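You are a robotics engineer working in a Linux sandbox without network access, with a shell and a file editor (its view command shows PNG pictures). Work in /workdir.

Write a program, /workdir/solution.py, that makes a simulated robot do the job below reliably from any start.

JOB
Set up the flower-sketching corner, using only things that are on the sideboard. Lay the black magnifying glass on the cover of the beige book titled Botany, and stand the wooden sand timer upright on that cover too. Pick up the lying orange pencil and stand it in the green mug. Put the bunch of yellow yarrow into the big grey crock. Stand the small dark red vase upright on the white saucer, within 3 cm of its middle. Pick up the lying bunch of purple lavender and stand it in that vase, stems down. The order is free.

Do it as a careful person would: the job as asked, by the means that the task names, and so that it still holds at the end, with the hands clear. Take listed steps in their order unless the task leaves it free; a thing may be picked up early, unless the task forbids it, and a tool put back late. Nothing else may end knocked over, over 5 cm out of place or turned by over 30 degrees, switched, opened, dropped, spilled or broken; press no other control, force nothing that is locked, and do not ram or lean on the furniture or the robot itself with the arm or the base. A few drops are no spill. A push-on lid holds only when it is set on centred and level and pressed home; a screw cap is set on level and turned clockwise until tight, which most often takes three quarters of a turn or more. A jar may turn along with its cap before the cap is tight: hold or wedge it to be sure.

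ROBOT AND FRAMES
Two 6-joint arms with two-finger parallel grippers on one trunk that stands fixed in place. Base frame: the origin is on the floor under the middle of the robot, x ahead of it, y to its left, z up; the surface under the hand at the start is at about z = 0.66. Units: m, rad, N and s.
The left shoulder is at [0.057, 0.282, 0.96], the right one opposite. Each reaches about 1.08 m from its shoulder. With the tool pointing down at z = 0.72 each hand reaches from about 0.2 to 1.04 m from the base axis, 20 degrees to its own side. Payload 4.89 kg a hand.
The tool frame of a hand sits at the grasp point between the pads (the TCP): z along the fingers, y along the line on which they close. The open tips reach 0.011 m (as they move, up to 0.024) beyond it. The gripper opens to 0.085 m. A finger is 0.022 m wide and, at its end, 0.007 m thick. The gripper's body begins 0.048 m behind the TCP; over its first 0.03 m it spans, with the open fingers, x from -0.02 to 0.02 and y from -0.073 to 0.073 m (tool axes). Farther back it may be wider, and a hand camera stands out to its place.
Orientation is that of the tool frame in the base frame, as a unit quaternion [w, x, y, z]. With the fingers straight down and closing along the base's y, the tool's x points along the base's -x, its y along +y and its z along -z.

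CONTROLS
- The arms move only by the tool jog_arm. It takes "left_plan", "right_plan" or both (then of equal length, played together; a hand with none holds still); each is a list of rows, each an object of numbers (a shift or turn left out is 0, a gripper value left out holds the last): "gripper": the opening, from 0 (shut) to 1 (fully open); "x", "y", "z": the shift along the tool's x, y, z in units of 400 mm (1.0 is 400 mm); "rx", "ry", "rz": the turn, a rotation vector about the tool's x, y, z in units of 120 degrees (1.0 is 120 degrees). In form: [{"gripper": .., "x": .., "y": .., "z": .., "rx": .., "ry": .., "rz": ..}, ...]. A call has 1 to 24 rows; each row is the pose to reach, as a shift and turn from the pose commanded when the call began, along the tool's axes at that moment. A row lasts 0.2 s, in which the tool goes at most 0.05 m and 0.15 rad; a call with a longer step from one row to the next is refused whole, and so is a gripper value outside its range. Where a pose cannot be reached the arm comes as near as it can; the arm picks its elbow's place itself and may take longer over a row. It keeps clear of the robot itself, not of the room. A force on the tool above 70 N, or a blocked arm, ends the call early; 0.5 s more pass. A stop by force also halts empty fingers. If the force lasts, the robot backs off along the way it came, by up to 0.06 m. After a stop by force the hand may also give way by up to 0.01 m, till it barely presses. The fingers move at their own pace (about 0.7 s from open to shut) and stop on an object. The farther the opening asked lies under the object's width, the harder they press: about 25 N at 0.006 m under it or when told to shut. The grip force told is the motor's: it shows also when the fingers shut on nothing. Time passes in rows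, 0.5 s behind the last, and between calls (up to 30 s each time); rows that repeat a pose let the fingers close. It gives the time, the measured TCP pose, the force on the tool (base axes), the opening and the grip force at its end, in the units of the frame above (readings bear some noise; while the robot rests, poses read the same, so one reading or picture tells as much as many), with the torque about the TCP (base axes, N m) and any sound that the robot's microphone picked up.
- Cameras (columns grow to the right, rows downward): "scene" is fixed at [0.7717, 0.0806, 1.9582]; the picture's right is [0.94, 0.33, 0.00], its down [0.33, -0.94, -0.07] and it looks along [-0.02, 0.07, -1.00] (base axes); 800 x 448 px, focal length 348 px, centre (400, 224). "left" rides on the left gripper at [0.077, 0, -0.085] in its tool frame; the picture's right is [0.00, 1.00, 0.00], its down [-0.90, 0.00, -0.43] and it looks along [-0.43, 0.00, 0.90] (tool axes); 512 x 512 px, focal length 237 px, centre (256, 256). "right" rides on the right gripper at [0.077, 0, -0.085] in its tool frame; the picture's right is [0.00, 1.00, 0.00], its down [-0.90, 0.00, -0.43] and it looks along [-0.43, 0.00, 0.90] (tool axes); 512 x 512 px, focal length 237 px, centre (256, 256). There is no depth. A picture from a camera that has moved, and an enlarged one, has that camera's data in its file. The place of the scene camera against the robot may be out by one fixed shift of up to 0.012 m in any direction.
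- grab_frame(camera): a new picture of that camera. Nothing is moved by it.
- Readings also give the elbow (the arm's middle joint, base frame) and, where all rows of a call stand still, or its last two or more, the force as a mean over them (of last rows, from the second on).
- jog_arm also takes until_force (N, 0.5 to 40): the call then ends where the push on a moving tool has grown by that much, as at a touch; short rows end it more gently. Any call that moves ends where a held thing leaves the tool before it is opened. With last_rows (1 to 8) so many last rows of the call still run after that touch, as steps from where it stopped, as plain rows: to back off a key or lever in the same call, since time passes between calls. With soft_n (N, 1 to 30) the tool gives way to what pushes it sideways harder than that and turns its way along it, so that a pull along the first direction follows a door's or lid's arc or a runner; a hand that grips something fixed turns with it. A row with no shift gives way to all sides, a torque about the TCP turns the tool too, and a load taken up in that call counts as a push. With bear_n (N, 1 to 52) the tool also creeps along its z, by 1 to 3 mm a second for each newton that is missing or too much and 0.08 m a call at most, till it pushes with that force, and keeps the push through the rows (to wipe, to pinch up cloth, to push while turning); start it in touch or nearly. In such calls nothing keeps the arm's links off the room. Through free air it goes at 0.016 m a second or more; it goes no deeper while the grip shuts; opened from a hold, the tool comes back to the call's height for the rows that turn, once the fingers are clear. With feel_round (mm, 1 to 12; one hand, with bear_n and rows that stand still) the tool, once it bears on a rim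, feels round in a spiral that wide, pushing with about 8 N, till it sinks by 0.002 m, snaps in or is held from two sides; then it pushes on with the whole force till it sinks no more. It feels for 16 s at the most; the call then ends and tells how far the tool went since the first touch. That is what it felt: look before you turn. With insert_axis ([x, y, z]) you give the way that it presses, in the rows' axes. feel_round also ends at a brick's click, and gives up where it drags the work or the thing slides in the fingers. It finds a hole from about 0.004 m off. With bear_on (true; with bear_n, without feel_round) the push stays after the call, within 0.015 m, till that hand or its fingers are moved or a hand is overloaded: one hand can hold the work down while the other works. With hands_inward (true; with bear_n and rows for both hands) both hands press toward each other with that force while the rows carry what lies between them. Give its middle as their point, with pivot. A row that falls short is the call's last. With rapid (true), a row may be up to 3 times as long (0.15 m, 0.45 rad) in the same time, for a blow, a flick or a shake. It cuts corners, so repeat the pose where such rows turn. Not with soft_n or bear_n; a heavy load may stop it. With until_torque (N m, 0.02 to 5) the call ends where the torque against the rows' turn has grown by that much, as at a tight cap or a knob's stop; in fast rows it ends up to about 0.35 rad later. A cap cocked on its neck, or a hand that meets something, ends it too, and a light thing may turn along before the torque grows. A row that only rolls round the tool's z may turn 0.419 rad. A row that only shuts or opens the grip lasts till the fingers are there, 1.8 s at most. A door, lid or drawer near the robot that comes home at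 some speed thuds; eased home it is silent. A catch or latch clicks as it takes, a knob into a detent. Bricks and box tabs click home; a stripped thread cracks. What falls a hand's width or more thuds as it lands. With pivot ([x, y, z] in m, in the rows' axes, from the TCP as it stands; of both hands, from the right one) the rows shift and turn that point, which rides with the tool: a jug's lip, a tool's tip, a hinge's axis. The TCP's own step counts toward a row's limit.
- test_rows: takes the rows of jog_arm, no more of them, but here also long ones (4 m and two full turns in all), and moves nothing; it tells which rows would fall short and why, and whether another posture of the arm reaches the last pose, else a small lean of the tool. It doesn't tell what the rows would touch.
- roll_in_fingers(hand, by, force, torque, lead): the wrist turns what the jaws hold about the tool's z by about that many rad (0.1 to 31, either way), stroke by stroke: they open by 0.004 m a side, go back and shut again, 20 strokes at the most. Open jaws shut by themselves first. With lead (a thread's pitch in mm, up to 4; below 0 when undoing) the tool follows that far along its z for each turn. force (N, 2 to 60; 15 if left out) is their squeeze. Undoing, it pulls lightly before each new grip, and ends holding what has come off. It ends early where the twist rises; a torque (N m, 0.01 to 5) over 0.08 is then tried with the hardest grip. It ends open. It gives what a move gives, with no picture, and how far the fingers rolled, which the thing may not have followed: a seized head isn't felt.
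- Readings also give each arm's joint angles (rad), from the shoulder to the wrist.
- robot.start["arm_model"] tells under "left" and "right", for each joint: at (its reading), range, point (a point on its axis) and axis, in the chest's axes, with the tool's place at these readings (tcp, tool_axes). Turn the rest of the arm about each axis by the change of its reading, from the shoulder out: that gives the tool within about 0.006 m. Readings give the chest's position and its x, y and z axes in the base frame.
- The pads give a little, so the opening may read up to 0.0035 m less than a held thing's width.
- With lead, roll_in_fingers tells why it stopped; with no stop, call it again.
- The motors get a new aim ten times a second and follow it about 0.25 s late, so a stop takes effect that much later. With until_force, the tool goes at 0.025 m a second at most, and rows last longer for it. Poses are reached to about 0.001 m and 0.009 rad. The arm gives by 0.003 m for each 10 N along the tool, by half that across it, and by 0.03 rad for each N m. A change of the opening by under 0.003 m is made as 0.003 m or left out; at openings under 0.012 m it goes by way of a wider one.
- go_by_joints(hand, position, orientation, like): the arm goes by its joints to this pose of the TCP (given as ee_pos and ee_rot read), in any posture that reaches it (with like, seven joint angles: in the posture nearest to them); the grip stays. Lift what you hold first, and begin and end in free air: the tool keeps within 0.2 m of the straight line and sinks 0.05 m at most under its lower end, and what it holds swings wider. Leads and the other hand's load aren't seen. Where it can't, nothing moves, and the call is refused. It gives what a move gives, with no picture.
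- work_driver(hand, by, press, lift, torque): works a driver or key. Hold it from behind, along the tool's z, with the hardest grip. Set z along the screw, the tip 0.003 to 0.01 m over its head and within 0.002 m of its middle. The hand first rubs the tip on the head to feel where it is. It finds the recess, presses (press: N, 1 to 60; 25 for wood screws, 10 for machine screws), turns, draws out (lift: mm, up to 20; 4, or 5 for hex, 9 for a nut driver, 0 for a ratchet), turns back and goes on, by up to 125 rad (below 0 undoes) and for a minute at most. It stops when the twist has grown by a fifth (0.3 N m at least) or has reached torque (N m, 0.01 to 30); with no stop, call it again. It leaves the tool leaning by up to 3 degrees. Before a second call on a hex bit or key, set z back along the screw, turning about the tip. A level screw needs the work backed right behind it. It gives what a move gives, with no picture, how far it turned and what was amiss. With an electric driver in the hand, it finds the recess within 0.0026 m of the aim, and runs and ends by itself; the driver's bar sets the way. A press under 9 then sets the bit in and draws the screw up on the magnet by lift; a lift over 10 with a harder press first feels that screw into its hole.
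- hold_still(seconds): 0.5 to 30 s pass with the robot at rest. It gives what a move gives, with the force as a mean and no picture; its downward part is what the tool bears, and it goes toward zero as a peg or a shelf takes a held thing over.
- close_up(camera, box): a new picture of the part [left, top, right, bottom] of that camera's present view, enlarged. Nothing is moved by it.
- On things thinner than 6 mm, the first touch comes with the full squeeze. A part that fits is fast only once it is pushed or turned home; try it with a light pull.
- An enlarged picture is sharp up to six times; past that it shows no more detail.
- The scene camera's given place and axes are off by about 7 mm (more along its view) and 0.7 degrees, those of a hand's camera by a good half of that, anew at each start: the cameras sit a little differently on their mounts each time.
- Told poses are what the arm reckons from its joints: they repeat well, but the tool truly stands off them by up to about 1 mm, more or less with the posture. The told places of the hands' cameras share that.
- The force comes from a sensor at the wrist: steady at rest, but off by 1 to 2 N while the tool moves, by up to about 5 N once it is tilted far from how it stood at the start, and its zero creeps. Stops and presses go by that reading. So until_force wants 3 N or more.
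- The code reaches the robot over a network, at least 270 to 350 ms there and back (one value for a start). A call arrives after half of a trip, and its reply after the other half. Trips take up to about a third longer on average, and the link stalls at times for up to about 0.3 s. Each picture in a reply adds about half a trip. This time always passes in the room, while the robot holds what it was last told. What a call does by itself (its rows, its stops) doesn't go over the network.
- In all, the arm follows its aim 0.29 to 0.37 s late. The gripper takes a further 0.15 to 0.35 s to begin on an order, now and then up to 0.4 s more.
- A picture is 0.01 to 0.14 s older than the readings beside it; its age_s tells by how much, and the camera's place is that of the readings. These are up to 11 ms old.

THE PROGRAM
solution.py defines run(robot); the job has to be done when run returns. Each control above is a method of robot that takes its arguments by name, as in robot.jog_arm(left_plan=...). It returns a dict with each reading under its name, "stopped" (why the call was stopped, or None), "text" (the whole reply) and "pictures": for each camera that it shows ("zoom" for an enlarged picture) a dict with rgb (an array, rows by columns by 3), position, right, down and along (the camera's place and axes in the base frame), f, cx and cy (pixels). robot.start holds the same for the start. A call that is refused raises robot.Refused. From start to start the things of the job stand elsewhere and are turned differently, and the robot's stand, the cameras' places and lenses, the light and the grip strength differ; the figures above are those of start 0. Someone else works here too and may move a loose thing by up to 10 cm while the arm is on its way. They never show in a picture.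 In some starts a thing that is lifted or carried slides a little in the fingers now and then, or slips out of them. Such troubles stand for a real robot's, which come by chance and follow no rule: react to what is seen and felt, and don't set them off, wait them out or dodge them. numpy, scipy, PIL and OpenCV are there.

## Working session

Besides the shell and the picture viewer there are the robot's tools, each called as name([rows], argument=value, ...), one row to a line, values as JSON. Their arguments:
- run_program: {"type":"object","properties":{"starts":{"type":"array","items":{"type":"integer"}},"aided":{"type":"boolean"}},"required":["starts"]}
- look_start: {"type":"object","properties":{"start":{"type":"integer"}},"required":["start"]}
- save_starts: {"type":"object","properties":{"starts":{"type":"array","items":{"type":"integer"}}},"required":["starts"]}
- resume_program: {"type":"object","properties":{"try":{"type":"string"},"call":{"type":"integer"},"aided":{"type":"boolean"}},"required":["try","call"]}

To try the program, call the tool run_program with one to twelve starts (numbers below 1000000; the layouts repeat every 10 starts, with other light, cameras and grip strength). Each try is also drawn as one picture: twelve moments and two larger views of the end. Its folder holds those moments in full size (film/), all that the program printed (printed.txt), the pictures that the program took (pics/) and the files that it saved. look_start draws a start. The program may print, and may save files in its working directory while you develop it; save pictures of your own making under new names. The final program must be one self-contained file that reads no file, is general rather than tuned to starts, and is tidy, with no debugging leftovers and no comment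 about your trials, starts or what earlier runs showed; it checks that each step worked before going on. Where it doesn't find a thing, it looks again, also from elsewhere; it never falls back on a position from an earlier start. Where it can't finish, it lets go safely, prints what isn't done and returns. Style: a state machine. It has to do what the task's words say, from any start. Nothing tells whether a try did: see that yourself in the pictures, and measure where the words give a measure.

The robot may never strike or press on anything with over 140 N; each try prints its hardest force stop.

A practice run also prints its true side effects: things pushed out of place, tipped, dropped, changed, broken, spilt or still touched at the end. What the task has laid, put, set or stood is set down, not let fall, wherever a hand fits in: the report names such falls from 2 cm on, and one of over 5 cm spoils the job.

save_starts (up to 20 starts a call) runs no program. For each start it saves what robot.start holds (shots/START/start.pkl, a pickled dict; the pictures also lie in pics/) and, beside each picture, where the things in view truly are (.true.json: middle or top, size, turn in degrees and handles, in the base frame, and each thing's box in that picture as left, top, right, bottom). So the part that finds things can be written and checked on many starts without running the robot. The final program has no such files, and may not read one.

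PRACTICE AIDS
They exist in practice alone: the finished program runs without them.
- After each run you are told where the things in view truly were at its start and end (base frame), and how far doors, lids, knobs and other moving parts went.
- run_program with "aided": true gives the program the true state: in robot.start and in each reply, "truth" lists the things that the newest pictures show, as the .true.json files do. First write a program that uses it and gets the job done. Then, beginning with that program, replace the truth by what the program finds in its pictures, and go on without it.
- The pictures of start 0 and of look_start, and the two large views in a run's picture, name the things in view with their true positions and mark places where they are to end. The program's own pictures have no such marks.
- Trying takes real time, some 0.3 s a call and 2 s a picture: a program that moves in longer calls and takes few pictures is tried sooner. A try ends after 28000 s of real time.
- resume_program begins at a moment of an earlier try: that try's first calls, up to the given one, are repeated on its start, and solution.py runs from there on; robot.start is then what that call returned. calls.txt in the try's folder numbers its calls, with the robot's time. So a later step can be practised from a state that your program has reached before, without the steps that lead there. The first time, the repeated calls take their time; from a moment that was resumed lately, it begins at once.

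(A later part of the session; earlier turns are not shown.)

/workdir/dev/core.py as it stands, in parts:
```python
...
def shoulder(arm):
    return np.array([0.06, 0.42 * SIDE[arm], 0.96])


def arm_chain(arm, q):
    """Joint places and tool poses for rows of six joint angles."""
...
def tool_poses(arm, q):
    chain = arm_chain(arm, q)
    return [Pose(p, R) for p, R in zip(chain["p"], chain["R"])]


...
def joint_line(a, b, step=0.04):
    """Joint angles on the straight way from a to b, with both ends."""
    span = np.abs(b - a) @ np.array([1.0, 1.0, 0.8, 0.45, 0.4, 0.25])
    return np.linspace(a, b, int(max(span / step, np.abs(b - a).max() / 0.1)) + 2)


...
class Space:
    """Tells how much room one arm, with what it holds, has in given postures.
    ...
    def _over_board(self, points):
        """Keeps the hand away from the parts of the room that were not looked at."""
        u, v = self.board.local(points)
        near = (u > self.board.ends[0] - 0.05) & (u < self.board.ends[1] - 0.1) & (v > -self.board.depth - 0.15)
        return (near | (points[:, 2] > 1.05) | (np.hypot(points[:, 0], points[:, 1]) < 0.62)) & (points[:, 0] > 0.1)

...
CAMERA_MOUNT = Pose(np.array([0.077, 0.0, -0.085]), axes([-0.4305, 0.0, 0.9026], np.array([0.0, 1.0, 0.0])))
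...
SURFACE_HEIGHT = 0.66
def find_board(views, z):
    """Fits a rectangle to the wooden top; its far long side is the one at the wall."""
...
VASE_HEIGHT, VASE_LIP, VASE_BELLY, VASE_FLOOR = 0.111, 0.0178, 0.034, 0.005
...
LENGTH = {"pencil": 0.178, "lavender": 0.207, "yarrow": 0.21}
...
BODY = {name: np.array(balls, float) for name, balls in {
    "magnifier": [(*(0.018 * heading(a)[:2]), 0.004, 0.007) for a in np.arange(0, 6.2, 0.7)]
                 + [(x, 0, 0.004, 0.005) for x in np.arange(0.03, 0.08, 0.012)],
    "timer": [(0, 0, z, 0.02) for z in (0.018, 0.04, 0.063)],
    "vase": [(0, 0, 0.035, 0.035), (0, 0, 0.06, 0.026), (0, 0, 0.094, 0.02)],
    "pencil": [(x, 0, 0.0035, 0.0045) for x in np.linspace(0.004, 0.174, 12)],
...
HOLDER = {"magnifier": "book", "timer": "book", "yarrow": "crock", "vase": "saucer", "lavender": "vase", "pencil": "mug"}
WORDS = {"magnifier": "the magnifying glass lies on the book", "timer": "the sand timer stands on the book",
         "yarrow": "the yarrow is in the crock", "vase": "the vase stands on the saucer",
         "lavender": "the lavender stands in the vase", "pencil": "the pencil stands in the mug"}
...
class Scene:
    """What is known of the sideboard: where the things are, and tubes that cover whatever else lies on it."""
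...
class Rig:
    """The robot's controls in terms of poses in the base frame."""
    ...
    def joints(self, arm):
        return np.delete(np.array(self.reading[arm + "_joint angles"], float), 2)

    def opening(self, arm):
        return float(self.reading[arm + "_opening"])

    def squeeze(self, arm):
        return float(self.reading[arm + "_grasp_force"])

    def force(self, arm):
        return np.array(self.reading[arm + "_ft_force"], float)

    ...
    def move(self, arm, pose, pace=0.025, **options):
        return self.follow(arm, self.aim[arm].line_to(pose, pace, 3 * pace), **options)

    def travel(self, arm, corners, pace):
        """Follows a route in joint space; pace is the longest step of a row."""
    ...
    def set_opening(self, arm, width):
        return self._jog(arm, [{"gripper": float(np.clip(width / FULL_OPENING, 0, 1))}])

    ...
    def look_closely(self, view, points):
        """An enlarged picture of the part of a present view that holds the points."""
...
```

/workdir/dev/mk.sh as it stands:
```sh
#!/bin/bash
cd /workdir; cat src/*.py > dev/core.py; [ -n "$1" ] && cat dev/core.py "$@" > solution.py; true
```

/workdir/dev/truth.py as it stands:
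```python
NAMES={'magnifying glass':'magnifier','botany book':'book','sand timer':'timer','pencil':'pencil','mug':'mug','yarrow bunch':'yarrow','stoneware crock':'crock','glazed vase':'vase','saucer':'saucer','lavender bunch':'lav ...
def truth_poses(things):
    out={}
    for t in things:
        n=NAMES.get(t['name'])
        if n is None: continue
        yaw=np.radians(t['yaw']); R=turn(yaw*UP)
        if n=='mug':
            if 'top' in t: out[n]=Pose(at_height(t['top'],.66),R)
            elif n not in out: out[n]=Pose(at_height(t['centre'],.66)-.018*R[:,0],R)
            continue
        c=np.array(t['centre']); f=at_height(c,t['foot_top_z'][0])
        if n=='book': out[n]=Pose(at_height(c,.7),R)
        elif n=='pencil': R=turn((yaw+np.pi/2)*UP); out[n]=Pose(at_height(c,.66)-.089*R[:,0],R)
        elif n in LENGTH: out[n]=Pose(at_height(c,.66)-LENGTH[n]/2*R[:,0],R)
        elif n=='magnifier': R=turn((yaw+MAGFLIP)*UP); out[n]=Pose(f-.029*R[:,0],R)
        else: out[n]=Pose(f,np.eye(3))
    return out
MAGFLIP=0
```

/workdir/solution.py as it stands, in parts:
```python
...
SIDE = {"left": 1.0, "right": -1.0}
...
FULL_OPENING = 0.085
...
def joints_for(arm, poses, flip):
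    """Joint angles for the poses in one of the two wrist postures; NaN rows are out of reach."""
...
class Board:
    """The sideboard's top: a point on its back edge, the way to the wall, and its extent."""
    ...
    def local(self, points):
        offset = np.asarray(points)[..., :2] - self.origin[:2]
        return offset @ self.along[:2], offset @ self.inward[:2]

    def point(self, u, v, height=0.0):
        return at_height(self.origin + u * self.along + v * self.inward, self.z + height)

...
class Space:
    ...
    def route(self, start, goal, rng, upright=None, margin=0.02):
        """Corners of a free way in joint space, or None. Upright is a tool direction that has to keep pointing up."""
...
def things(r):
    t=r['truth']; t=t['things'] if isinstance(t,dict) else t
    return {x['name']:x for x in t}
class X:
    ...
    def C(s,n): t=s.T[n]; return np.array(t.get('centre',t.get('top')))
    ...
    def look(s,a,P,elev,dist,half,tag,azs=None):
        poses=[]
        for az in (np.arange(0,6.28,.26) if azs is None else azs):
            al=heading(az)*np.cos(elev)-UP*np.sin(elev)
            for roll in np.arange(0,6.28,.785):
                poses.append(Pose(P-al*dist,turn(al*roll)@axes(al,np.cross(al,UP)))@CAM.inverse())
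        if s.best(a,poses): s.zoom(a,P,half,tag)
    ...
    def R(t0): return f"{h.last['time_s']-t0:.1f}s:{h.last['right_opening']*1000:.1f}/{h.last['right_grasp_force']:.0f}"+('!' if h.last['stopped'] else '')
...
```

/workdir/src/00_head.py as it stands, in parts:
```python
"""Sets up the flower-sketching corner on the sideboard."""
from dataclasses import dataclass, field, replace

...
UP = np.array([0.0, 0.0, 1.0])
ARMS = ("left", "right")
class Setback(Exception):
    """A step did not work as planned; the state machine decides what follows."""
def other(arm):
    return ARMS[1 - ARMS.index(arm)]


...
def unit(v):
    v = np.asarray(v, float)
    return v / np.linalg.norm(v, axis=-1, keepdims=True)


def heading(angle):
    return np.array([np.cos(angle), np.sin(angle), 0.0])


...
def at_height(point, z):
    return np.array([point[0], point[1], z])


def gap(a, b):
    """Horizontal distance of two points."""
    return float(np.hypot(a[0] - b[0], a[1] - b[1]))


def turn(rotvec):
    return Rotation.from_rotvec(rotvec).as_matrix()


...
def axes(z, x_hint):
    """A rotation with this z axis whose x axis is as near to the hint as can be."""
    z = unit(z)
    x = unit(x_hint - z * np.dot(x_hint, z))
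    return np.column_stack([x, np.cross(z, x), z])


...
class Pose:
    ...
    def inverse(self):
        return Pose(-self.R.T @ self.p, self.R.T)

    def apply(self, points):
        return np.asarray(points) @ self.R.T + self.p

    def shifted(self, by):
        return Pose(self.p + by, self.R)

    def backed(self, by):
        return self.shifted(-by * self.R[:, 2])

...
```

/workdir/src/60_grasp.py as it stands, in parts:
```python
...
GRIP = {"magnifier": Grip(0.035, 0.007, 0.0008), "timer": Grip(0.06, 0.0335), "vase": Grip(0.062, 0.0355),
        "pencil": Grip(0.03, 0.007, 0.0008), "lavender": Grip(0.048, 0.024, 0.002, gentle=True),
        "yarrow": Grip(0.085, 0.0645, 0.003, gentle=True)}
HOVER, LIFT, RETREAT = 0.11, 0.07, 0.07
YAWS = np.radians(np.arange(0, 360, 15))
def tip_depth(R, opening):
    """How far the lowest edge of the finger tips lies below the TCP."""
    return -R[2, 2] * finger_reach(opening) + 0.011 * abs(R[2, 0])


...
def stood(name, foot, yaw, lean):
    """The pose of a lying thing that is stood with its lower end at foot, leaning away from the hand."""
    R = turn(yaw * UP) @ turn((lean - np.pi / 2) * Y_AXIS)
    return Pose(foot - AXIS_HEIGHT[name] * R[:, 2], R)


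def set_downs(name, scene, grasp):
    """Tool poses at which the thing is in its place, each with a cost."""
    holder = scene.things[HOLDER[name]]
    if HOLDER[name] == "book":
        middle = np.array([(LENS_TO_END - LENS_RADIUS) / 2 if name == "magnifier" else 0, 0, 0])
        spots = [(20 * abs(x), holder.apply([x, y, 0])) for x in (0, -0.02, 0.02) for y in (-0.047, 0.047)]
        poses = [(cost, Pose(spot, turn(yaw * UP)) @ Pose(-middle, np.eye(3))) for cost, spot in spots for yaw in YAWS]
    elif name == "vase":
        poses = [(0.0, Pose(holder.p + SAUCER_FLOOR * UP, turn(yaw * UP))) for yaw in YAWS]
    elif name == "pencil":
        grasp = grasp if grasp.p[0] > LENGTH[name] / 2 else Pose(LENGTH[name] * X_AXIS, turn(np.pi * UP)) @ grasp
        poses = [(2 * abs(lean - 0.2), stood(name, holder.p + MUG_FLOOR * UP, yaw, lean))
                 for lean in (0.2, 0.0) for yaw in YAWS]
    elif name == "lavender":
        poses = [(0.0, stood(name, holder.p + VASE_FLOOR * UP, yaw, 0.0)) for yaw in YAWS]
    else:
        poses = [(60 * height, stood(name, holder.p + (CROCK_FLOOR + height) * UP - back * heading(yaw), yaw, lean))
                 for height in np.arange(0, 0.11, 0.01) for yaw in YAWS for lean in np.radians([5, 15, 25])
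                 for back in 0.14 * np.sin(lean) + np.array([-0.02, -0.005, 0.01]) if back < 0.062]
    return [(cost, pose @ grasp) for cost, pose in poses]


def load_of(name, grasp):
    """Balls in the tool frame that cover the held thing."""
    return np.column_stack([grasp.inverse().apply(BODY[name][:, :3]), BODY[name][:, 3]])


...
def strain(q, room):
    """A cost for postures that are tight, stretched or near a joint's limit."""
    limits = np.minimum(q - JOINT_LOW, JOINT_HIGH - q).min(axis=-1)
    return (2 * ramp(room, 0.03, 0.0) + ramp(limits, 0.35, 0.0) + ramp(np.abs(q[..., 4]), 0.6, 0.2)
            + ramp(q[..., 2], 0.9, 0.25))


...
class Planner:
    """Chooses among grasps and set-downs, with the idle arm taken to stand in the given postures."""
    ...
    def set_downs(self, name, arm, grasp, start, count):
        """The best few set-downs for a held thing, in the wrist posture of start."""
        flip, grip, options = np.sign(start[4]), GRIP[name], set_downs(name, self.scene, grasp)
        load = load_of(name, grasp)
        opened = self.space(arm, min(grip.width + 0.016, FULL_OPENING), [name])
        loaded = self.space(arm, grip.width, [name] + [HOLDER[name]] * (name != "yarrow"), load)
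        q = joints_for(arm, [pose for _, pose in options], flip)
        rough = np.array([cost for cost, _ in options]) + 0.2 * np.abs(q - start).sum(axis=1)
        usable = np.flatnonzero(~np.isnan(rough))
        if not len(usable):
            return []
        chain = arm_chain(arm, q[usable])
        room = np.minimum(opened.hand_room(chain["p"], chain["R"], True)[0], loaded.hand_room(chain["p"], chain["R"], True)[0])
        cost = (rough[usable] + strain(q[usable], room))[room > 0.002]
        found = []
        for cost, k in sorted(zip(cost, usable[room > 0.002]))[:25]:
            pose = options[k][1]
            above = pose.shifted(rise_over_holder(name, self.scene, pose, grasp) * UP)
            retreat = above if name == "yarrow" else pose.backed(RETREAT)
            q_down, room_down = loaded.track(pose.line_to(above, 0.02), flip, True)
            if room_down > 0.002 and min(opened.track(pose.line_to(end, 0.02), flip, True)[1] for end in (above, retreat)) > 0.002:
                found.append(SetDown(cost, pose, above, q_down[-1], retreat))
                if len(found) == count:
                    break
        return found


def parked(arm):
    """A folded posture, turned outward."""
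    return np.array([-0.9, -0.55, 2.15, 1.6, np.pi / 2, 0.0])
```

View /workdir/dev/o.png

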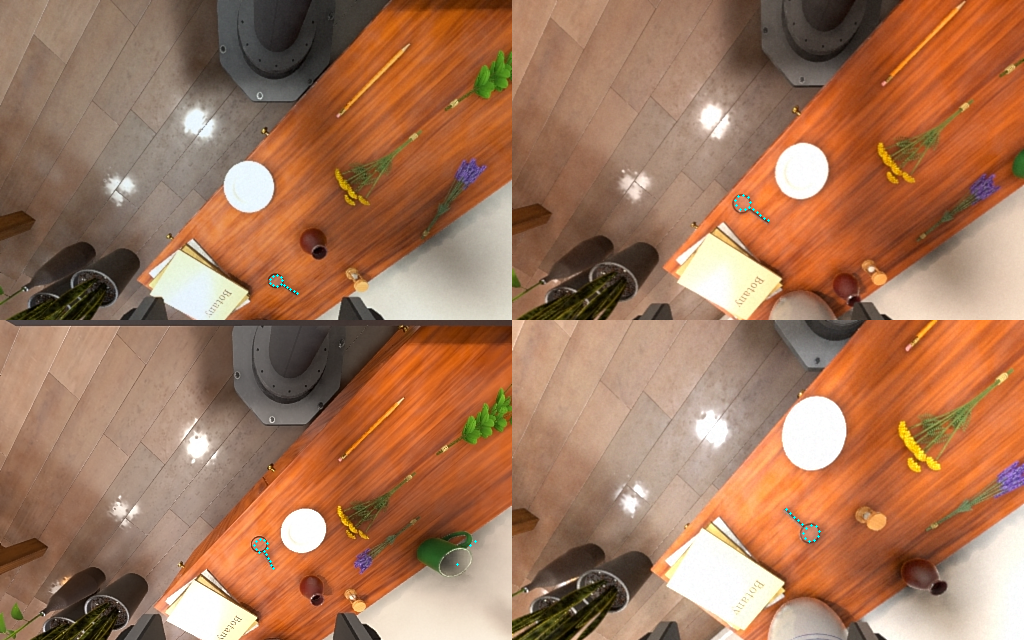

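```bash
cd /workdir && python - <<'EOF'
p='/workdir/src/60_grasp.py'; s=open(p).read()
s=s.replace('''        poses = [(0.0, stood(name, holder.p + VASE_FLOOR * UP, yaw, 0.0)) for yaw in YAWS]''','''        poses = [(100 * height, stood(name, holder.p + (VASE_FLOOR + height) * UP, yaw, 0.0))
                 for height in (0.004, 0.008, 0.012, 0.016) for yaw in YAWS]''')
s=s.replace('''min(grip.width + 0.016, FULL_OPENING), [name])''','''min(grip.width + 0.016, FULL_OPENING), [name] + ["book"] * (HOLDER[name] == "book"))''')
s=s[:s.index("def parked")]+'''def parking_posture(space, arm):
    """A folded posture, turned outward as far as there is room."""
    q = np.array([[swing, -0.55, 2.15, 1.6, np.pi / 2, roll] for swing in (-0.9, -1.2, -0.6, -1.5, -0.3) for roll in (0.0, -1.0, 1.0)])
    return q[np.argmax(np.minimum(space.room(q), 0.07))]


SIGHT = unit([-0.15, 0.0, 1.0])         # the tool direction in which the fingers leave the camera a wide view


def viewpoints(target, distance, tilts):
    """Tool poses from which the hand's camera sees the target from that far, with the tool tilted by these angles."""
    leans = [turn(tilt * heading(a)) for tilt in tilts for a in (YAWS[::2] if tilt else [0.0])]
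    turns = [lean @ axes(-UP, heading(yaw)) for lean in leans for yaw in YAWS[::2]]
    return [Pose(target - R @ (distance * SIGHT + CAMERA_MOUNT.p), R) for R in turns]


'''
open(p,'w').write(s)
EOF
cat > src/70_job.py <<'EOF'
# ---------------------------------------------------------------- the job

class State(Enum):
    SURVEY, CHOOSE, APPROACH, GRASP, CARRY, ALIGN, SET_DOWN, CHECK, RECOVER, REVIEW, DONE = range(11)


class Job:
    """The state machine. Each state's method returns the next state or raises Setback."""

    ATTEMPTS = 4

    def __init__(self, robot):
        self.rig, self.rng = Rig(robot), np.random.default_rng(0)
        self.scene, self.parking = None, {}
        self.pending, self.attempts = list(HOLDER), dict.fromkeys(HOLDER, 0)
        self.transfer, self.holding = None, False

    def run(self):
        state = State.SURVEY
        while state is not State.DONE:
            try:
                state = getattr(self, state.name.lower())()
            except Setback as setback:
                print(f"{state.name.lower()}: {setback}")
                state = State.DONE if state in (State.SURVEY, State.RECOVER) else State.RECOVER
        for name in self.pending:
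            print("Not done:", WORDS[name])

    # -------- moving about

    def planner(self):
        return Planner(self.scene, {arm: self.rig.joints(arm) for arm in ARMS})

    def go(self, arm, q):
        """Moves the arm, with what it holds, to a posture."""
        name, load, upright = None, None, None
        if self.holding and arm == self.transfer.arm:
            name, grasp = self.transfer.name, self.transfer.grasp
            load = load_of(name, grasp)
            upright = grasp.R[2] if name not in LENGTH else None
        start = self.rig.joints(arm)
        if np.abs(start - q).max() < 0.01:
            return
        without = [self.transfer.name] if self.holding else []
        corners = self.planner().space(arm, self.rig.opening(arm), without, load).route(start, q, self.rng, upright)
        if corners is None:
            raise Setback(f"no free way for the {arm} arm")
        self.must(self.rig.travel(arm, corners, 0.028 if name else 0.042))

    @staticmethod
    def must(stopped):
        if stopped:
            raise Setback(stopped)

    def park(self, arm):
        self.go(arm, self.parking[arm])

    def aim_camera(self, arm, poses, costs=0.0):
        """Takes the hand to the best of these poses."""
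        start, space = self.rig.joints(arm), self.planner().space(arm, self.rig.opening(arm))
        q = np.vstack([joints_for(arm, poses, flip) for flip in (1, -1)])
        rough = np.tile(costs + np.zeros(len(poses)), 2) + 0.15 * np.abs(q - start).sum(axis=1) + 1.5 * (q[:, 4] * start[4] < 0)
        best = np.argsort(rough)[:min(300, np.count_nonzero(~np.isnan(rough)))]
        room = space.room(q[best])
        for k in sorted(np.flatnonzero(room > 0.025), key=lambda k: rough[best[k]] + strain(q[best[k]], room[k] / 2))[:3]:
            corners = space.route(start, q[best[k]], self.rng)
            if corners:
                self.must(self.rig.travel(arm, corners, 0.042))
                return True
        return False

    # -------- the states

    def survey(self):
        rig = self.rig
        views = [rig.view_of(camera, picture) for camera, picture in rig.robot.start["pictures"].items()]
        board = find_board(views, SURFACE_HEIGHT)
        spots = [board.point(u, v) for u in np.arange(board.ends[0] - 0.15, board.ends[1], 0.12) for v in (-0.1, -0.25, -0.38)]
        self.scene = Scene(board, clutter=[(*spot[:2], -1, 0.1, board.z + 0.25) for spot in spots])
        for arm in ARMS:
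            self.parking[arm] = parking_posture(self.planner().space(arm, FULL_OPENING), arm)
        for arm in ARMS:
            self.park(other(arm))
            own = [float(board.local(rig.pose(arm).p)[0] if arm == "left" else 0)]
            middle = board.local(np.array([0.45, 0.22 * SIDE[arm]]))[0]
            for shift, yaw in ((0.12, 1.3), (0.0, -1.3), (-0.12, 0.3)):
                poses = viewpoints(board.point(middle + shift * SIDE[arm], -0.26), 0.42, [0.0, 0.25])
                costs = np.array([2 * (1 + pose.R[2, 2]) * 10 + 2 * (1 + pose.R[:, 0] @ heading(yaw)) for pose in poses])
                if self.aim_camera(arm, poses, costs):
                    views.append(rig.look(arm))
        self.park(ARMS[1])
        views += self.overview()
        self.adopt(views)
        return State.CHOOSE

    def overview(self):
        """The scene camera's pictures of the whole top."""
        whole, board = self.rig.look("scene"), self.scene.board
        edges = np.linspace(board.ends[0] - 0.1, board.ends[1], 5)
        return [whole] + [self.rig.look_closely(whole, [board.point(u, v) for u in pair for v in (0, -board.depth)])
                          for pair in zip(edges, edges[1:])]

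    def choose(self):
        present = {arm: self.rig.joints(arm) for arm in ARMS}
        for name in self.pending:
            if self.attempts[name] < self.ATTEMPTS and HOLDER[name] not in self.pending:
                transfers = Planner(self.scene, self.parking).transfers(name, present)
                if transfers:
                    self.transfer = transfers[0]
                    self.attempts[name] += 1
                    return State.APPROACH
        return State.REVIEW

    def approach(self):
        name, arm = self.transfer.name, self.transfer.arm
        self.park(other(arm))
        self.must(self.rig.set_opening(arm, GRIP[name].opening))
        self.go(arm, self.transfer.q_hover)
        if self.relocate(name, arm) > 0.015:
            return State.CHOOSE
        return State.GRASP

    def grasp(self):
        rig, name, arm = self.rig, self.transfer.name, self.transfer.arm
        grip = GRIP[name]
        pose = self.scene.things[name] @ self.transfer.grasp
        self.must(rig.move(arm, pose.backed(0.055), 0.02))
        if self.relocate(name, arm) > 0.008:
            self.must(rig.move(arm, pose.backed(HOVER)))
            return State.CHOOSE
        pose = self.scene.things[name] @ self.transfer.grasp
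        self.must(rig.move(arm, pose.backed(0.05), 0.01))
        if grip.tip_height is None:
            self.must(rig.move(arm, pose, 0.005, until_force=5))
        else:
            pose = self.feel_for_top(arm, pose, grip)
        self.close_on(arm, grip)
        self.transfer.grasp = self.scene.things[name].inverse() @ pose
        self.holding = True
        self.must(rig.move(arm, pose.shifted(0.015 * UP), 0.005))
        self.must(rig.move(arm, pose.shifted(LIFT * UP), 0.014))
        self.check_hold()
        return State.CARRY

    def feel_for_top(self, arm, pose, grip):
        """Lowers the open fingers till they touch the top, and returns the grasp pose at the height felt."""
        rig = self.rig
        spare = grip.tip_height + tip_depth(pose.R, grip.width) - tip_depth(pose.R, grip.opening)
        touch = pose.shifted(-spare * UP)
        self.must(rig.move(arm, pose.shifted(max(0.004 - spare, 0) * UP), 0.005, until_force=5))
        if not rig.move(arm, touch.shifted(-0.007 * UP), 0.001, until_force=4):
            raise Setback("the top was not felt")
        error = rig.pose(arm).p[2] - touch.p[2]
        print("touch error", round(error, 4), rig.reading["stopped"], rig.force(arm))
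        if error > 0.004:
            raise Setback("a finger landed on something")
        pose = pose.shifted(error * UP)
        self.must(rig.move(arm, pose, 0.004))
        return pose

    def close_on(self, arm, grip):
        rig = self.rig
        if not grip.gentle:
            rig.set_opening(arm, 0.0)
        else:
            for asked in grip.width - 0.003 - 0.0031 * np.arange(4):
                rig.set_opening(arm, asked)
                print("asked", round(asked, 4), rig.opening(arm), rig.squeeze(arm), rig.reading["stopped"])
                if rig.squeeze(arm) > 4:
                    break
        print("closed", rig.opening(arm), rig.squeeze(arm))
        if abs(rig.opening(arm) - grip.width) > (0.012 if grip.gentle else 0.004) or rig.squeeze(arm) < 3:
            raise Setback("the fingers did not close on the thing as expected")

    def check_hold(self):
        rig, grip = self.rig, GRIP[self.transfer.name]
        arm = self.transfer.arm
        print("hold", rig.opening(arm), rig.squeeze(arm), rig.force(arm))
        if rig.squeeze(arm) < 1.5 or rig.opening(arm) < 0.5 * grip.width:
            self.holding = False
            raise Setback("the thing has left the fingers")

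    def carry(self):
        transfer = self.transfer
        options = self.planner().set_downs(transfer.name, transfer.arm, transfer.grasp, self.rig.joints(transfer.arm), 3)
        if not options:
            raise Setback("the holder is out of reach")
        transfer.set_down = options[0]
        self.go(transfer.arm, transfer.set_down.q_above)
        self.check_hold()
        return State.ALIGN

    def align(self):
        transfer = self.transfer
        holder = HOLDER[transfer.name]
        before = self.scene.things[holder]
        if self.relocate(holder, transfer.arm) > 0.012:
            return State.CARRY
        shift = self.scene.things[holder].p - before.p
        down = transfer.set_down
        down.pose, down.above, down.retreat = (pose.shifted(shift) for pose in (down.pose, down.above, down.retreat))
        self.must(self.rig.move(transfer.arm, down.above, 0.01))
        return State.SET_DOWN

    def set_down(self):
        rig, name, arm, down = self.rig, self.transfer.name, self.transfer.arm, self.transfer.set_down
        stopped = rig.move(arm, down.pose.shifted(0.008 * UP), 0.004, until_force=4)
        if not stopped:
            stopped = rig.move(arm, down.pose.shifted(-(0.0 if GRIP[name].gentle else 0.008) * UP), 0.0012, until_force=3.5)
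        early = rig.pose(arm).p[2] - down.pose.p[2]
        print("set down", round(early, 4), stopped, rig.force(arm), rig.opening(arm), rig.squeeze(arm))
        self.scene.things[name] = rig.pose(arm) @ self.transfer.grasp.inverse()
        rig.set_opening(arm, min(rig.opening(arm) + 0.018, FULL_OPENING))
        self.holding = False
        self.must(rig.move(arm, down.retreat.shifted(early * UP), 0.012))
        return State.CHECK

    def check(self):
        name = self.transfer.name
        self.relocate(HOLDER[name], self.transfer.arm)
        self.pending.remove(name)
        return State.CHOOSE

    def recover(self):
        arm = self.transfer.arm
        if self.holding:
            return State.DONE
        self.rig.set_opening(arm, max(self.rig.opening(arm), GRIP[self.transfer.name].opening))
        self.rig.move(arm, self.rig.aim[arm].shifted(0.06 * UP), 0.015)
        self.relocate(self.transfer.name, arm)
        return State.CHOOSE

    def review(self):
        for arm in ARMS:
            self.park(arm)
        self.overview()
        return State.DONE


def run(robot):
    Job(robot).run()
EOF
sed -i 's/^from dataclasses import dataclass, field, replace/from dataclasses import dataclass, field, replace\nfrom enum import Enum/' src/00_head.py
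cat > dev/log.py <<'EOF'


# ---- development hooks
import pickle, time, builtins, traceback
np.set_printoptions(precision=4,suppress=True,linewidth=170)
_LOG=open('log.txt','w'); _DUMP=open('views.pkl','wb'); TRUTH={}; JOB=[None]; STATE=['']
def print(*a):
    t=JOB[0].rig.reading.get('time_s',0) if JOB[0] else 0
    _LOG.write(f'{t:6.1f} '+' '.join(map(str,a))+'\n'); _LOG.flush()
def _truth(r):
    if 'truth' in r:
        t=r['truth']; t=t['things'] if isinstance(t,dict) else t
        for x in t: TRUTH[x['name']+('/top' if 'top' in x else '')]=x
class Spy:
    def __init__(s,r): s._r=r; s.start=r.start; s.Refused=r.Refused; _truth(r.start)
    def __getattr__(s,n):
        f=getattr(s._r,n)
        def g(**k):
            r=f(**k); _truth(r)
            odd=[x for x in r['text'].split('\n') if x and not x.startswith(('left','right','chest','time_s'))]
            if odd and n not in('grab_frame','close_up'): print('   ODD',n,odd)
            return r
        return g
_view_of=Rig.view_of
def view_of(s,camera,picture):
    v=_view_of(s,camera,picture); j=JOB[0]; t=j.transfer if j else None
    pickle.dump(dict(camera=camera,picture={k:(cv2.imencode('.png',np.asarray(x,np.uint8))[1] if k=='rgb' else x) for k,x in picture.items()},reading={k:x for k,x in s.reading.items() if k not in('pictures','truth','arm_model')},truth=dict(TRUTH),state=STATE[0],name=t and t.name,arm=t and t.arm,holding=j and j.holding,grasp=t and (t.grasp.p,t.grasp.R),error=dict(s.camera_error)),_DUMP); _DUMP.flush()
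    return v
Rig.view_of=view_of
def _wrap(n):
    f=getattr(Job,n)
    def g(s):
        STATE[0]=n; t=s.transfer; t0=time.process_time()
        try: return f(s)
        finally:
            t=s.transfer
            x=[k for k,v in NAMES.items() if t and v==t.name]; x=TRUTH.get(x[0]) if x else None
            if n=='choose' and t: print('CHOOSE',t.name,t.arm,'flip',np.sign(t.q_hover[4]),'cost',round(t.cost,1),'lean',round(np.degrees(np.arccos(min(1,-t.grasp.R[2,2])))),'side',np.sign(t.grasp.R[0,0]),'down',t.set_down.pose.p,f'cpu {time.process_time()-t0:.1f}')
            else: print(' end',n,t and t.name,x and (x['centre'],x['yaw'],x['tilt']),f'cpu {time.process_time()-t0:.1f}')
    setattr(Job,n,g)
for _s in State:
    if _s is not State.DONE: _wrap(_s.name.lower())
def run(robot):
    JOB[0]=Job(Spy(robot))
    try: JOB[0].run()
    except Exception: print(traceback.format_exc()); builtins.print('CRASH'); raise
    builtins.print('pending',JOB[0].pending)
EOF
cat > dev/aided.py <<'EOF'
def adopt(s,views):
    s.scene.things=truth_poses(TRUTH.values()); s.scene.clutter=[]
    b=s.scene.board; p=TRUTH['pencil']
    if 'mug' not in s.scene.things: print('no mug'); s.pending.remove('pencil')
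    o=np.array(p['centre']); ev=heading(np.radians(p['yaw'])); s.scene.board=Board(at_height(o+.41*ev,.66),ev,.49,(-.755,.755),.66)
    for u,v in ((.1,.15),(.16,.15),(.22,.15),(.28,.15),(.45,.15)): s.scene.clutter.append((*(o+u*b.along+v*ev)[:2],-1,.04,.71))
def relocate(s,name,arm):
    old=s.scene.things[name]; v=s.rig.look(arm)
    pts=old.apply(BODY[name][:,:3]) if name in BODY else old.p+np.array([[.1,0,0],[-.1,0,0],[0,.1,0],[0,-.1,0],[0,0,.1]])
    if STATE[0] in('align','check','approach'): s.rig.look_closely(s.rig.look('scene'),pts)
    new=truth_poses(TRUTH.values())[name]
    if name=='vase' and 'vase' not in s.pending: new=Pose(at_height(new.p,old.p[2]),new.R)
    s.scene.things[name]=new; d=gap(old.p,new.p)
    if d>.003: print('MOVED',name,new.p-old.p)
    return d
Job.adopt=adopt; Job.relocate=relocate
EOF
bash dev/mk.sh dev/truth.py dev/log.py dev/aided.py; python -c "import ast;ast.parse(open('/workdir/solution.py').read())"
```

```text
(no output)
```

run_program(starts=[2,3], aided=true)

```text
start 2: the program ran to its end; ended at 4 s after 1 calls; force stops 0; side effects: none; picture: runs/010_start2/film.png
truly, at the start (base frame, m): magnifying glass middle [0.609, -0.114, 0.664], turned 29.0 degrees; botany book middle [0.809, -0.272, 0.696], turned -36.0 degrees; sand timer middle [0.742, 0.152, 0.7], turned -59.0 degrees; pencil middle [0.312, 0.127, 0.664], turned 45.0 degrees; mug top [0.604, 0.356, 0.667], turned 152.0 degrees; yarrow bunch middle [0.471, 0.176, 0.678], turned -49.0 degrees; stoneware crock middle [0.989, -0.078, 0.779], turned 47.0 degrees; glazed vase middle [0.7, 0.021, 0.715], turned 92.0 degrees; saucer middle [0.545, -0.01, 0.669], turned -45.0 degrees; lavender bunch middle [0.582, 0.224, 0.671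], turned -45.0 degrees; red vase top [0.7, 0.021, 0.665], turned 92.0 degrees
truly, at the end (base frame, m): magnifying glass middle [0.609, -0.114, 0.664], turned 29.0 degrees; botany book middle [0.809, -0.272, 0.696], turned -36.0 degrees; sand timer middle [0.742, 0.152, 0.7], turned -59.0 degrees; pencil middle [0.312, 0.127, 0.664], turned 45.0 degrees; mug top [0.604, 0.356, 0.667], turned 152.0 degrees; yarrow bunch middle [0.471, 0.176, 0.678], turned -49.0 degrees; stoneware crock middle [0.989, -0.078, 0.779], turned 47.0 degrees; glazed vase middle [0.7, 0.021, 0.715], turned 92.0 degrees; saucer middle [0.545, -0.01, 0.669], turned -45.0 degrees; lavender bunch middle [0.582, 0.224, 0.671], turned -45.0 degrees; red vase top [0.7, 0.021, 0.665], turned 92.0 degrees
pending ['magnifier', 'timer', 'yarrow', 'vase', 'lavender', 'pencil']

start 3: the program ran to its end; ended at 4 s after 1 calls; force stops 0; side effects: none; picture: runs/010_start3/film.png
truly, at the start (base frame, m): magnifying glass middle [0.676, -0.168, 0.664], turned -132.0 degrees; botany book middle [0.809, -0.343, 0.696], turned -36.0 degrees; sand timer middle [0.652, -0.032, 0.7], turned -114.0 degrees; pencil middle [0.312, 0.056, 0.664], turned 45.0 degrees; mug top [0.452, 0.363, 0.667], turned 151.0 degrees; yarrow bunch middle [0.471, 0.105, 0.678], turned -49.0 degrees; stoneware crock middle [0.938, -0.148, 0.779], turned -45.0 degrees; glazed vase middle [0.779, 0.105, 0.715], turned 58.0 degrees; saucer middle [0.503, -0.156, 0.669], turned -63.0 degrees; lavender bunch middle [0.624, 0.198, 0.671], turned 127.0 degrees; red vase top [0.779, 0.105, 0.665], turned 58.0 degrees
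truly, at the end (base frame, m): magnifying glass middle [0.676, -0.168, 0.664], turned -132.0 degrees; botany book middle [0.809, -0.343, 0.696], turned -36.0 degrees; sand timer middle [0.652, -0.032, 0.7], turned -114.0 degrees; pencil middle [0.312, 0.056, 0.664], turned 45.0 degrees; mug top [0.452, 0.363, 0.667], turned 151.0 degrees; yarrow bunch middle [0.471, 0.105, 0.678], turned -49.0 degrees; stoneware crock middle [0.938, -0.148, 0.779], turned -45.0 degrees; glazed vase middle [0.779, 0.105, 0.715], turned 58.0 degrees; saucer middle [0.503, -0.156, 0.669], turned -63.0 degrees; lavender bunch middle [0.624, 0.198, 0.671], turned 127.0 degrees
pending ['magnifier', 'timer', 'yarrow', 'vase', 'lavender', 'pencil']
```

```bash
cd /workdir && cat runs/010_start2/log.txt runs/010_start3/log.txt
```

```text
   3.9  end survey None None cpu 0.7
   3.9 survey: no free way for the left arm
   3.9 Not done: the magnifying glass lies on the book
   3.9 Not done: the sand timer stands on the book
   3.9 Not done: the yarrow is in the crock
   3.9 Not done: the vase stands on the saucer
   3.9 Not done: the lavender stands in the vase
   3.9 Not done: the pencil stands in the mug
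   3.8  end survey None None cpu 0.7
   3.8 survey: no free way for the left arm
   3.8 Not done: the magnifying glass lies on the book
   3.8 Not done: the sand timer stands on the book
   3.8 Not done: the yarrow is in the crock
   3.8 Not done: the vase stands on the saucer
   3.8 Not done: the lavender stands in the vase
   3.8 Not done: the pencil stands in the mug
```

```bash
cd /workdir && cat > dev/mock.py <<'EOF'
"""Kinematic stand-in for the robot: python dev/mock.py START..."""
import sys,os,json,pickle,copy,time
os.makedirs('/tmp/mock',exist_ok=True); src=open('/workdir/solution.py').read(); os.chdir('/tmp/mock')
exec(src)
class Refused(Exception): pass
MUG={0:(.44,.612),1:(.45,.42),5:(.70,.45)}
class Mock:
    Refused=Refused
    def __init__(s,k):
        s.start=pickle.load(open(f'/workdir/shots/{k}/start.pkl','rb'))
        s.T={t['name']+('/top' if 'top' in t else ''):t for c in ('scene','left','right') for t in json.load(open(f'/workdir/shots/{k}/pics/000_{c}.true.json'))['things']}
        s.start['truth']=list(s.T.values()); s.r={k:v for k,v in s.start.items() if k!='pictures'}; s.r['text']=''; s.n=0; s.pics=0
        s.q={a:np.delete(s.r[a+'_joint angles'],2) for a in ARMS}; s.cmd={a:tool_poses(a,s.q[a])[0] for a in ARMS}
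    def out(s,stop=None):
        s.n+=1
        for a in ARMS:
            P=tool_poses(a,s.q[a])[0]; s.r[a+'_ee_pos']=P.p.tolist(); s.r[a+'_ee_rot']=np.roll(Rotation.from_matrix(P.R).as_quat(),1).tolist(); s.r[a+'_joint angles']=np.insert(s.q[a],2,0).tolist()
        s.r['stopped']=stop; s.r['time_s']+=1; r=dict(s.r); r.pop('truth',None); return r
    def jog_arm(s,**k):
        a='left' if 'left_plan' in k else 'right'; rows=k[a+'_plan']; base=last=s.cmd[a]; assert 1<=len(rows)<=24; j=JOB[0]
        for i,r in enumerate(rows):
            P=base@Pose(np.array([r.get(c,0) for c in 'xyz'])*.4,turn(np.array([r.get(c,0) for c in('rx','ry','rz')])*np.radians(120)))
            d=last.inverse()@P
            assert np.linalg.norm(d.p)<=.05 and Rotation.from_matrix(d.R).magnitude()<=.15,('long row',d.p,Rotation.from_matrix(d.R).magnitude())
            last=P; q=joints_for(a,[P],np.sign(s.q[a][4]))[0]; s.r['time_s']+=.2
            if np.isnan(q).any(): print('   MOCK unreachable',P.p)
            else:
                if np.abs(q-s.q[a]).max()>.5: print('   MOCK jump',q-s.q[a])
                s.q[a]=q
            s.cmd[a]=P
            if 'gripper' in r:
                w=r['gripper']*.085; W=GRIP[j.transfer.name].width if STATE[0] in('grasp','set_down') else 0
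                s.r[a+'_opening']=max(w,W); s.r[a+'_grasp_force']=min(25,max(0,W-w)*2500)
            if k.get('until_force'):
                if STATE[0]=='grasp' and P.p[2]-tip_depth(P.R,s.r[a+'_opening'])<.66: return s.out('touch')
                if STATE[0]=='set_down' and P.p[2]<j.transfer.set_down.pose.p[2]-.001: return s.out('touch')
        return s.out()
    def go_by_joints(s,hand,position,orientation,like): s.q[hand]=np.delete(like,2); s.cmd[hand]=tool_poses(hand,s.q[hand])[0]; print('   MOCK flip',hand); return s.out()
    def hold_still(s,seconds): return s.out()
    def grab_frame(s,camera):
        p=dict(s.start['pictures'][camera]); s.pics+=1
        if camera!='scene': C=s.cmd[camera]@CAMERA_MOUNT; p.update(position=C.p,right=C.R[:,0],down=C.R[:,1],along=C.R[:,2])
        return dict(pictures={camera:p},text='')
    def close_up(s,camera,box): return dict(pictures={'zoom':s.grab_frame(camera)['pictures'][camera]},text='')
def relocate(s,name,arm): return 0.0
Job.relocate=relocate
for k in sys.argv[1:]:
    TRUTH.clear(); m=Mock(int(k)); print('=====',k); t0=time.time(); run(m); builtins.print(k,'calls',m.n,'pics',m.pics,'robot s',round(m.r['time_s']),'cpu',round(time.time()-t0,1))
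EOF
cat > dev/t4.py <<'EOF'
import sys; sys.path.insert(0,'dev')
from core import *
import pickle
np.set_printoptions(precision=3,suppress=True,linewidth=160)
class R: pass
r=R(); r.start=pickle.load(open(f'shots/2/start.pkl','rb')); rig=Rig(r)
b=find_board([rig.view_of(c,p) for c,p in r.start['pictures'].items()],.66)
sp=Space(b,[],'left',rig.joints('right'),.085); q=parking_posture(sp,'left'); print(q, sp.room(q), sp.room(rig.joints('left')))
Q=joint_line(rig.joints('left'),q); print(sp.room(Q), sp._over_board(arm_chain('left',Q)['p'])); print(arm_chain('left',Q)['p'][::5])
EOF
python dev/t4.py
```

```text
[-0.6   -0.55   2.15   1.6    1.571  0.   ] [0.07] [0.047]
[0.047 0.046 0.045 0.044 0.044 0.044 0.043 0.044 0.044 0.044 0.045 0.046 0.047 0.048 0.049 0.051 0.052 0.054 0.056 0.058 0.06  0.063 0.065 0.068 0.07  0.07
 0.07  0.071 0.072 0.072 0.073 0.074 0.075 0.076 0.078 0.079 0.08  0.082 0.084 0.085 0.087 0.089 0.091 0.093 0.095 0.091 0.087 0.083 0.079 0.075 0.07 ] [ True  True  True  True  True  True  True  True  True  True  True  True  True  True  True  True  True  True  True  True  True  True  True  True  True  True
  True  True  True  True  True  True  True  True  True  True  True  True  True  True  True  True  True  True  True  True  True  True  True  True  True]
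[[0.593 0.226 1.132]
 [0.577 0.266 1.135]
 [0.557 0.302 1.135]
 [0.535 0.334 1.134]
 [0.511 0.363 1.13 ]
 [0.486 0.388 1.125]
 [0.46  0.41  1.118]
 [0.434 0.428 1.108]
 [0.408 0.442 1.097]
 [0.382 0.453 1.084]
 [0.358 0.462 1.069]]
```

```bash
cd /workdir && python - <<'EOF'
p='/workdir/src/70_job.py'; s=open(p).read()
s=s.replace('''        self.scene = Scene(board, clutter=[(*spot[:2], -1, 0.1, board.z + 0.25) for spot in spots])''','''        spots = [spot for spot in spots if min(gap(spot, shoulder(arm)) for arm in ARMS) > 0.36]
        self.scene = Scene(board, clutter=[(*spot[:2], -1, 0.1, board.z + 0.25) for spot in spots])''')
s=s.replace('''            own = [float(board.local(rig.pose(arm).p)[0] if arm == "left" else 0)]\n''','')
open(p,'w').write(s)
EOF
bash dev/mk.sh dev/truth.py dev/log.py dev/aided.py; python dev/mock.py 2 3 4 5 6 7 8 9; grep -v " end \|hold\|closed\|asked\|touch err\|set down" /tmp/mock/log.txt | cut -c1-170
```

```text
pending []
2 calls 115 pics 16 robot s 269 cpu 5.3
pending []
3 calls 119 pics 16 robot s 282 cpu 5.8
pending []
4 calls 120 pics 16 robot s 280 cpu 6.8
pending []
5 calls 102 pics 16 robot s 241 cpu 8.0
pending []
6 calls 122 pics 16 robot s 295 cpu 7.2
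pending []
7 calls 117 pics 16 robot s 279 cpu 6.5
pending []
8 calls 122 pics 16 robot s 295 cpu 6.1
pending []
9 calls 119 pics 16 robot s 280 cpu 6.7
   0.0 ===== 2
  35.0 CHOOSE magnifier right flip 1.0 cost 0.9 lean 0 side -1.0 down [ 0.791  -0.3074  0.7247] cpu 0.1
  72.0 CHOOSE timer right flip 1.0 cost 1.0 lean 20 side -1.0 down [ 0.8366 -0.234   0.775 ] cpu 0.4
 101.2 CHOOSE yarrow right flip 1.0 cost 7.1 lean 40 side -1.0 down [ 0.9845 -0.0792  0.8835] cpu 1.5
 151.0 CHOOSE vase right flip 1.0 cost 0.4 lean 0 side -1.0 down [ 0.545 -0.01   0.774] cpu 0.2
 177.0 CHOOSE lavender right flip 1.0 cost 4.1 lean 30 side -1.0 down [0.5353 0.0068 0.807 ] cpu 0.6
 217.6 CHOOSE pencil left flip 1.0 cost 1.2 lean 20 side 1.0 down [0.6079 0.357  0.8054] cpu 0.3
 264.4 CHOOSE pencil left flip 1.0 cost 1.2 lean 20 side 1.0 down [0.608  0.3571 0.8054] cpu 0.0
 269.2 ===== 3
  34.2 CHOOSE magnifier right flip 1.0 cost 0.8 lean 0 side 1.0 down [ 0.7727 -0.386   0.7247] cpu 0.1
  70.2 CHOOSE timer right flip 1.0 cost 0.7 lean 0 side -1.0 down [ 0.8366 -0.305   0.775 ] cpu 0.5
  98.8 CHOOSE yarrow right flip 1.0 cost 6.1 lean 40 side 1.0 down [ 0.9479 -0.1537  0.8468] cpu 2.1
 152.0 CHOOSE vase right flip 1.0 cost 1.6 lean 20 side -1.0 down [ 0.503 -0.156  0.774] cpu 0.2
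 182.0 CHOOSE lavender right flip 1.0 cost 5.0 lean 30 side -1.0 down [ 0.5127 -0.1728  0.807 ] cpu 0.3
 223.6 CHOOSE pencil left flip 1.0 cost 1.3 lean 20 side 1.0 down [0.452  0.3671 0.8054] cpu 0.3
 278.2 CHOOSE pencil left flip 1.0 cost 1.3 lean 20 side 1.0 down [0.452  0.3678 0.8053] cpu 0.0
 282.4 ===== 4
  34.4 CHOOSE magnifier right flip 1.0 cost 0.9 lean 0 side 1.0 down [ 0.7017 -0.305   0.7247] cpu 0.2
  70.8 CHOOSE timer right flip 1.0 cost 2.2 lean 20 side -1.0 down [ 0.7656 -0.234   0.775 ] cpu 0.4
 109.4 CHOOSE yarrow right flip 1.0 cost 6.3 lean 40 side -1.0 down [ 0.8635 -0.0761  0.8668] cpu 2.7
 158.2 CHOOSE vase right flip 1.0 cost 0.4 lean 0 side -1.0 down [0.541 0.005 0.774] cpu 0.2
 184.2 CHOOSE lavender right flip 1.0 cost 4.0 lean 30 side -1.0 down [0.5273 0.0187 0.807 ] cpu 0.6
 225.6 CHOOSE pencil left flip 1.0 cost 1.2 lean 20 side 1.0 down [0.476  0.4181 0.8054] cpu 0.4
 275.4 CHOOSE pencil left flip 1.0 cost 1.2 lean 20 side 1.0 down [0.476  0.4188 0.8053] cpu 0.0
 279.6 ===== 5
  35.0 no mug
  35.0 CHOOSE magnifier right flip 1.0 cost 0.8 lean 0 side 1.0 down [ 0.5154 -0.4076  0.7247] cpu 0.2
  67.4 CHOOSE timer right flip 1.0 cost 1.8 lean 0 side -1.0 down [ 0.4357 -0.4421  0.775 ] cpu 0.5
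 104.2 CHOOSE yarrow right flip 1.0 cost 7.2 lean 40 side -1.0 down [ 0.7098 -0.3649  0.8668] cpu 4.2
 154.0 CHOOSE vase right flip 1.0 cost 0.4 lean 0 side 1.0 down [ 0.575 -0.063  0.774] cpu 0.1
 181.0 CHOOSE lavender left flip 1.0 cost 4.6 lean 30 side -1.0 down [ 0.5582 -0.0727  0.807 ] cpu 0.5
 232.2 CHOOSE lavender left flip 1.0 cost 4.6 lean 30 side -1.0 down [ 0.5584 -0.0726  0.807 ] cpu 0.0
 241.0 ===== 6
  34.0 CHOOSE magnifier right flip 1.0 cost 1.0 lean 0 side 1.0 down [ 0.7078 -0.3004  0.7247] cpu 0.2
  70.0 CHOOSE timer right flip 1.0 cost 1.2 lean 20 side -1.0 down [ 0.7656 -0.234   0.775 ] cpu 0.2
 108.0 CHOOSE yarrow right flip 1.0 cost 6.0 lean 40 side 1.0 down [ 0.8769 -0.0827  0.8468] cpu 3.2
 161.0 CHOOSE vase right flip 1.0 cost 0.9 lean 0 side -1.0 down [ 0.525 -0.052  0.774] cpu 0.1
 193.2 CHOOSE lavender left flip 1.0 cost 4.7 lean 30 side -1.0 down [ 0.5113 -0.0383  0.807 ] cpu 0.5
 248.0 CHOOSE pencil left flip 1.0 cost 1.2 lean 20 side 1.0 down [0.359  0.4389 0.8054] cpu 0.3
 290.6 CHOOSE pencil left flip 1.0 cost 1.2 lean 20 side 1.0 down [0.3588 0.4395 0.8053] cpu 0.0
 295.0 ===== 7
  33.8 CHOOSE magnifier right flip 1.0 cost 0.8 lean 0 side -1.0 down [ 0.791  -0.3784  0.7247] cpu 0.2
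  69.0 CHOOSE timer right flip 1.0 cost 0.6 lean 0 side 1.0 down [ 0.8366 -0.305   0.775 ] cpu 0.5
 101.2 CHOOSE yarrow right flip 1.0 cost 6.0 lean 40 side 1.0 down [ 0.9479 -0.1537  0.8468] cpu 2.4
 155.2 CHOOSE vase right flip 1.0 cost 0.8 lean 0 side 1.0 down [ 0.45  -0.109  0.774] cpu 0.2
 182.6 CHOOSE lavender right flip 1.0 cost 5.0 lean 20 side -1.0 down [ 0.4597 -0.1257  0.8043] cpu 0.3
 223.4 CHOOSE pencil right flip 1.0 cost 1.4 lean 20 side -1.0 down [0.427  0.4185 0.8054] cpu 0.3
 270.8 CHOOSE pencil right flip 1.0 cost 1.4 lean 20 side -1.0 down [0.4267 0.419  0.8053] cpu 0.0
 279.0 ===== 8
  35.6 CHOOSE magnifier right flip 1.0 cost 0.8 lean 0 side 1.0 down [ 0.7743 -0.303   0.7247] cpu 0.1
  71.4 CHOOSE timer right flip 1.0 cost 3.5 lean 20 side -1.0 down [ 0.8366 -0.234   0.775 ] cpu 0.1
 110.8 CHOOSE yarrow right flip 1.0 cost 6.4 lean 40 side -1.0 down [ 0.9345 -0.0779  0.8668] cpu 2.3
 158.2 CHOOSE vase right flip 1.0 cost 0.5 lean 0 side -1.0 down [ 0.561 -0.022  0.774] cpu 0.1
 185.8 CHOOSE lavender right flip 1.0 cost 9.6 lean 0 side 1.0 down [ 0.5695 -0.0367  0.7989] cpu 0.1
 236.6 CHOOSE pencil left flip 1.0 cost 1.3 lean 20 side 1.0 down [0.442  0.4739 0.8054] cpu 0.3
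 289.0 CHOOSE pencil left flip 1.0 cost 1.3 lean 20 side 1.0 down [0.4417 0.4747 0.8053] cpu 0.0
 294.6 ===== 9
  34.4 CHOOSE magnifier right flip 1.0 cost 1.1 lean 0 side 1.0 down [ 0.7404 -0.3374  0.7247] cpu 0.2
  72.2 CHOOSE timer right flip 1.0 cost 0.6 lean 0 side -1.0 down [ 0.8006 -0.27    0.775 ] cpu 0.4
 108.0 CHOOSE yarrow right flip 1.0 cost 6.4 lean 40 side -1.0 down [ 0.8989 -0.1112  0.8668] cpu 2.9
 157.0 CHOOSE vase right flip 1.0 cost 0.9 lean 0 side -1.0 down [ 0.552 -0.066  0.774] cpu 0.2
 185.0 CHOOSE lavender right flip 1.0 cost 3.9 lean 30 side -1.0 down [ 0.5423 -0.0492  0.807 ] cpu 0.4
 224.8 CHOOSE pencil left flip 1.0 cost 1.3 lean 20 side 1.0 down [0.389  0.4459 0.8054] cpu 0.3
 275.2 CHOOSE pencil left flip 1.0 cost 1.3 lean 20 side 1.0 down [0.3889 0.4461 0.8054] cpu 0.0
```

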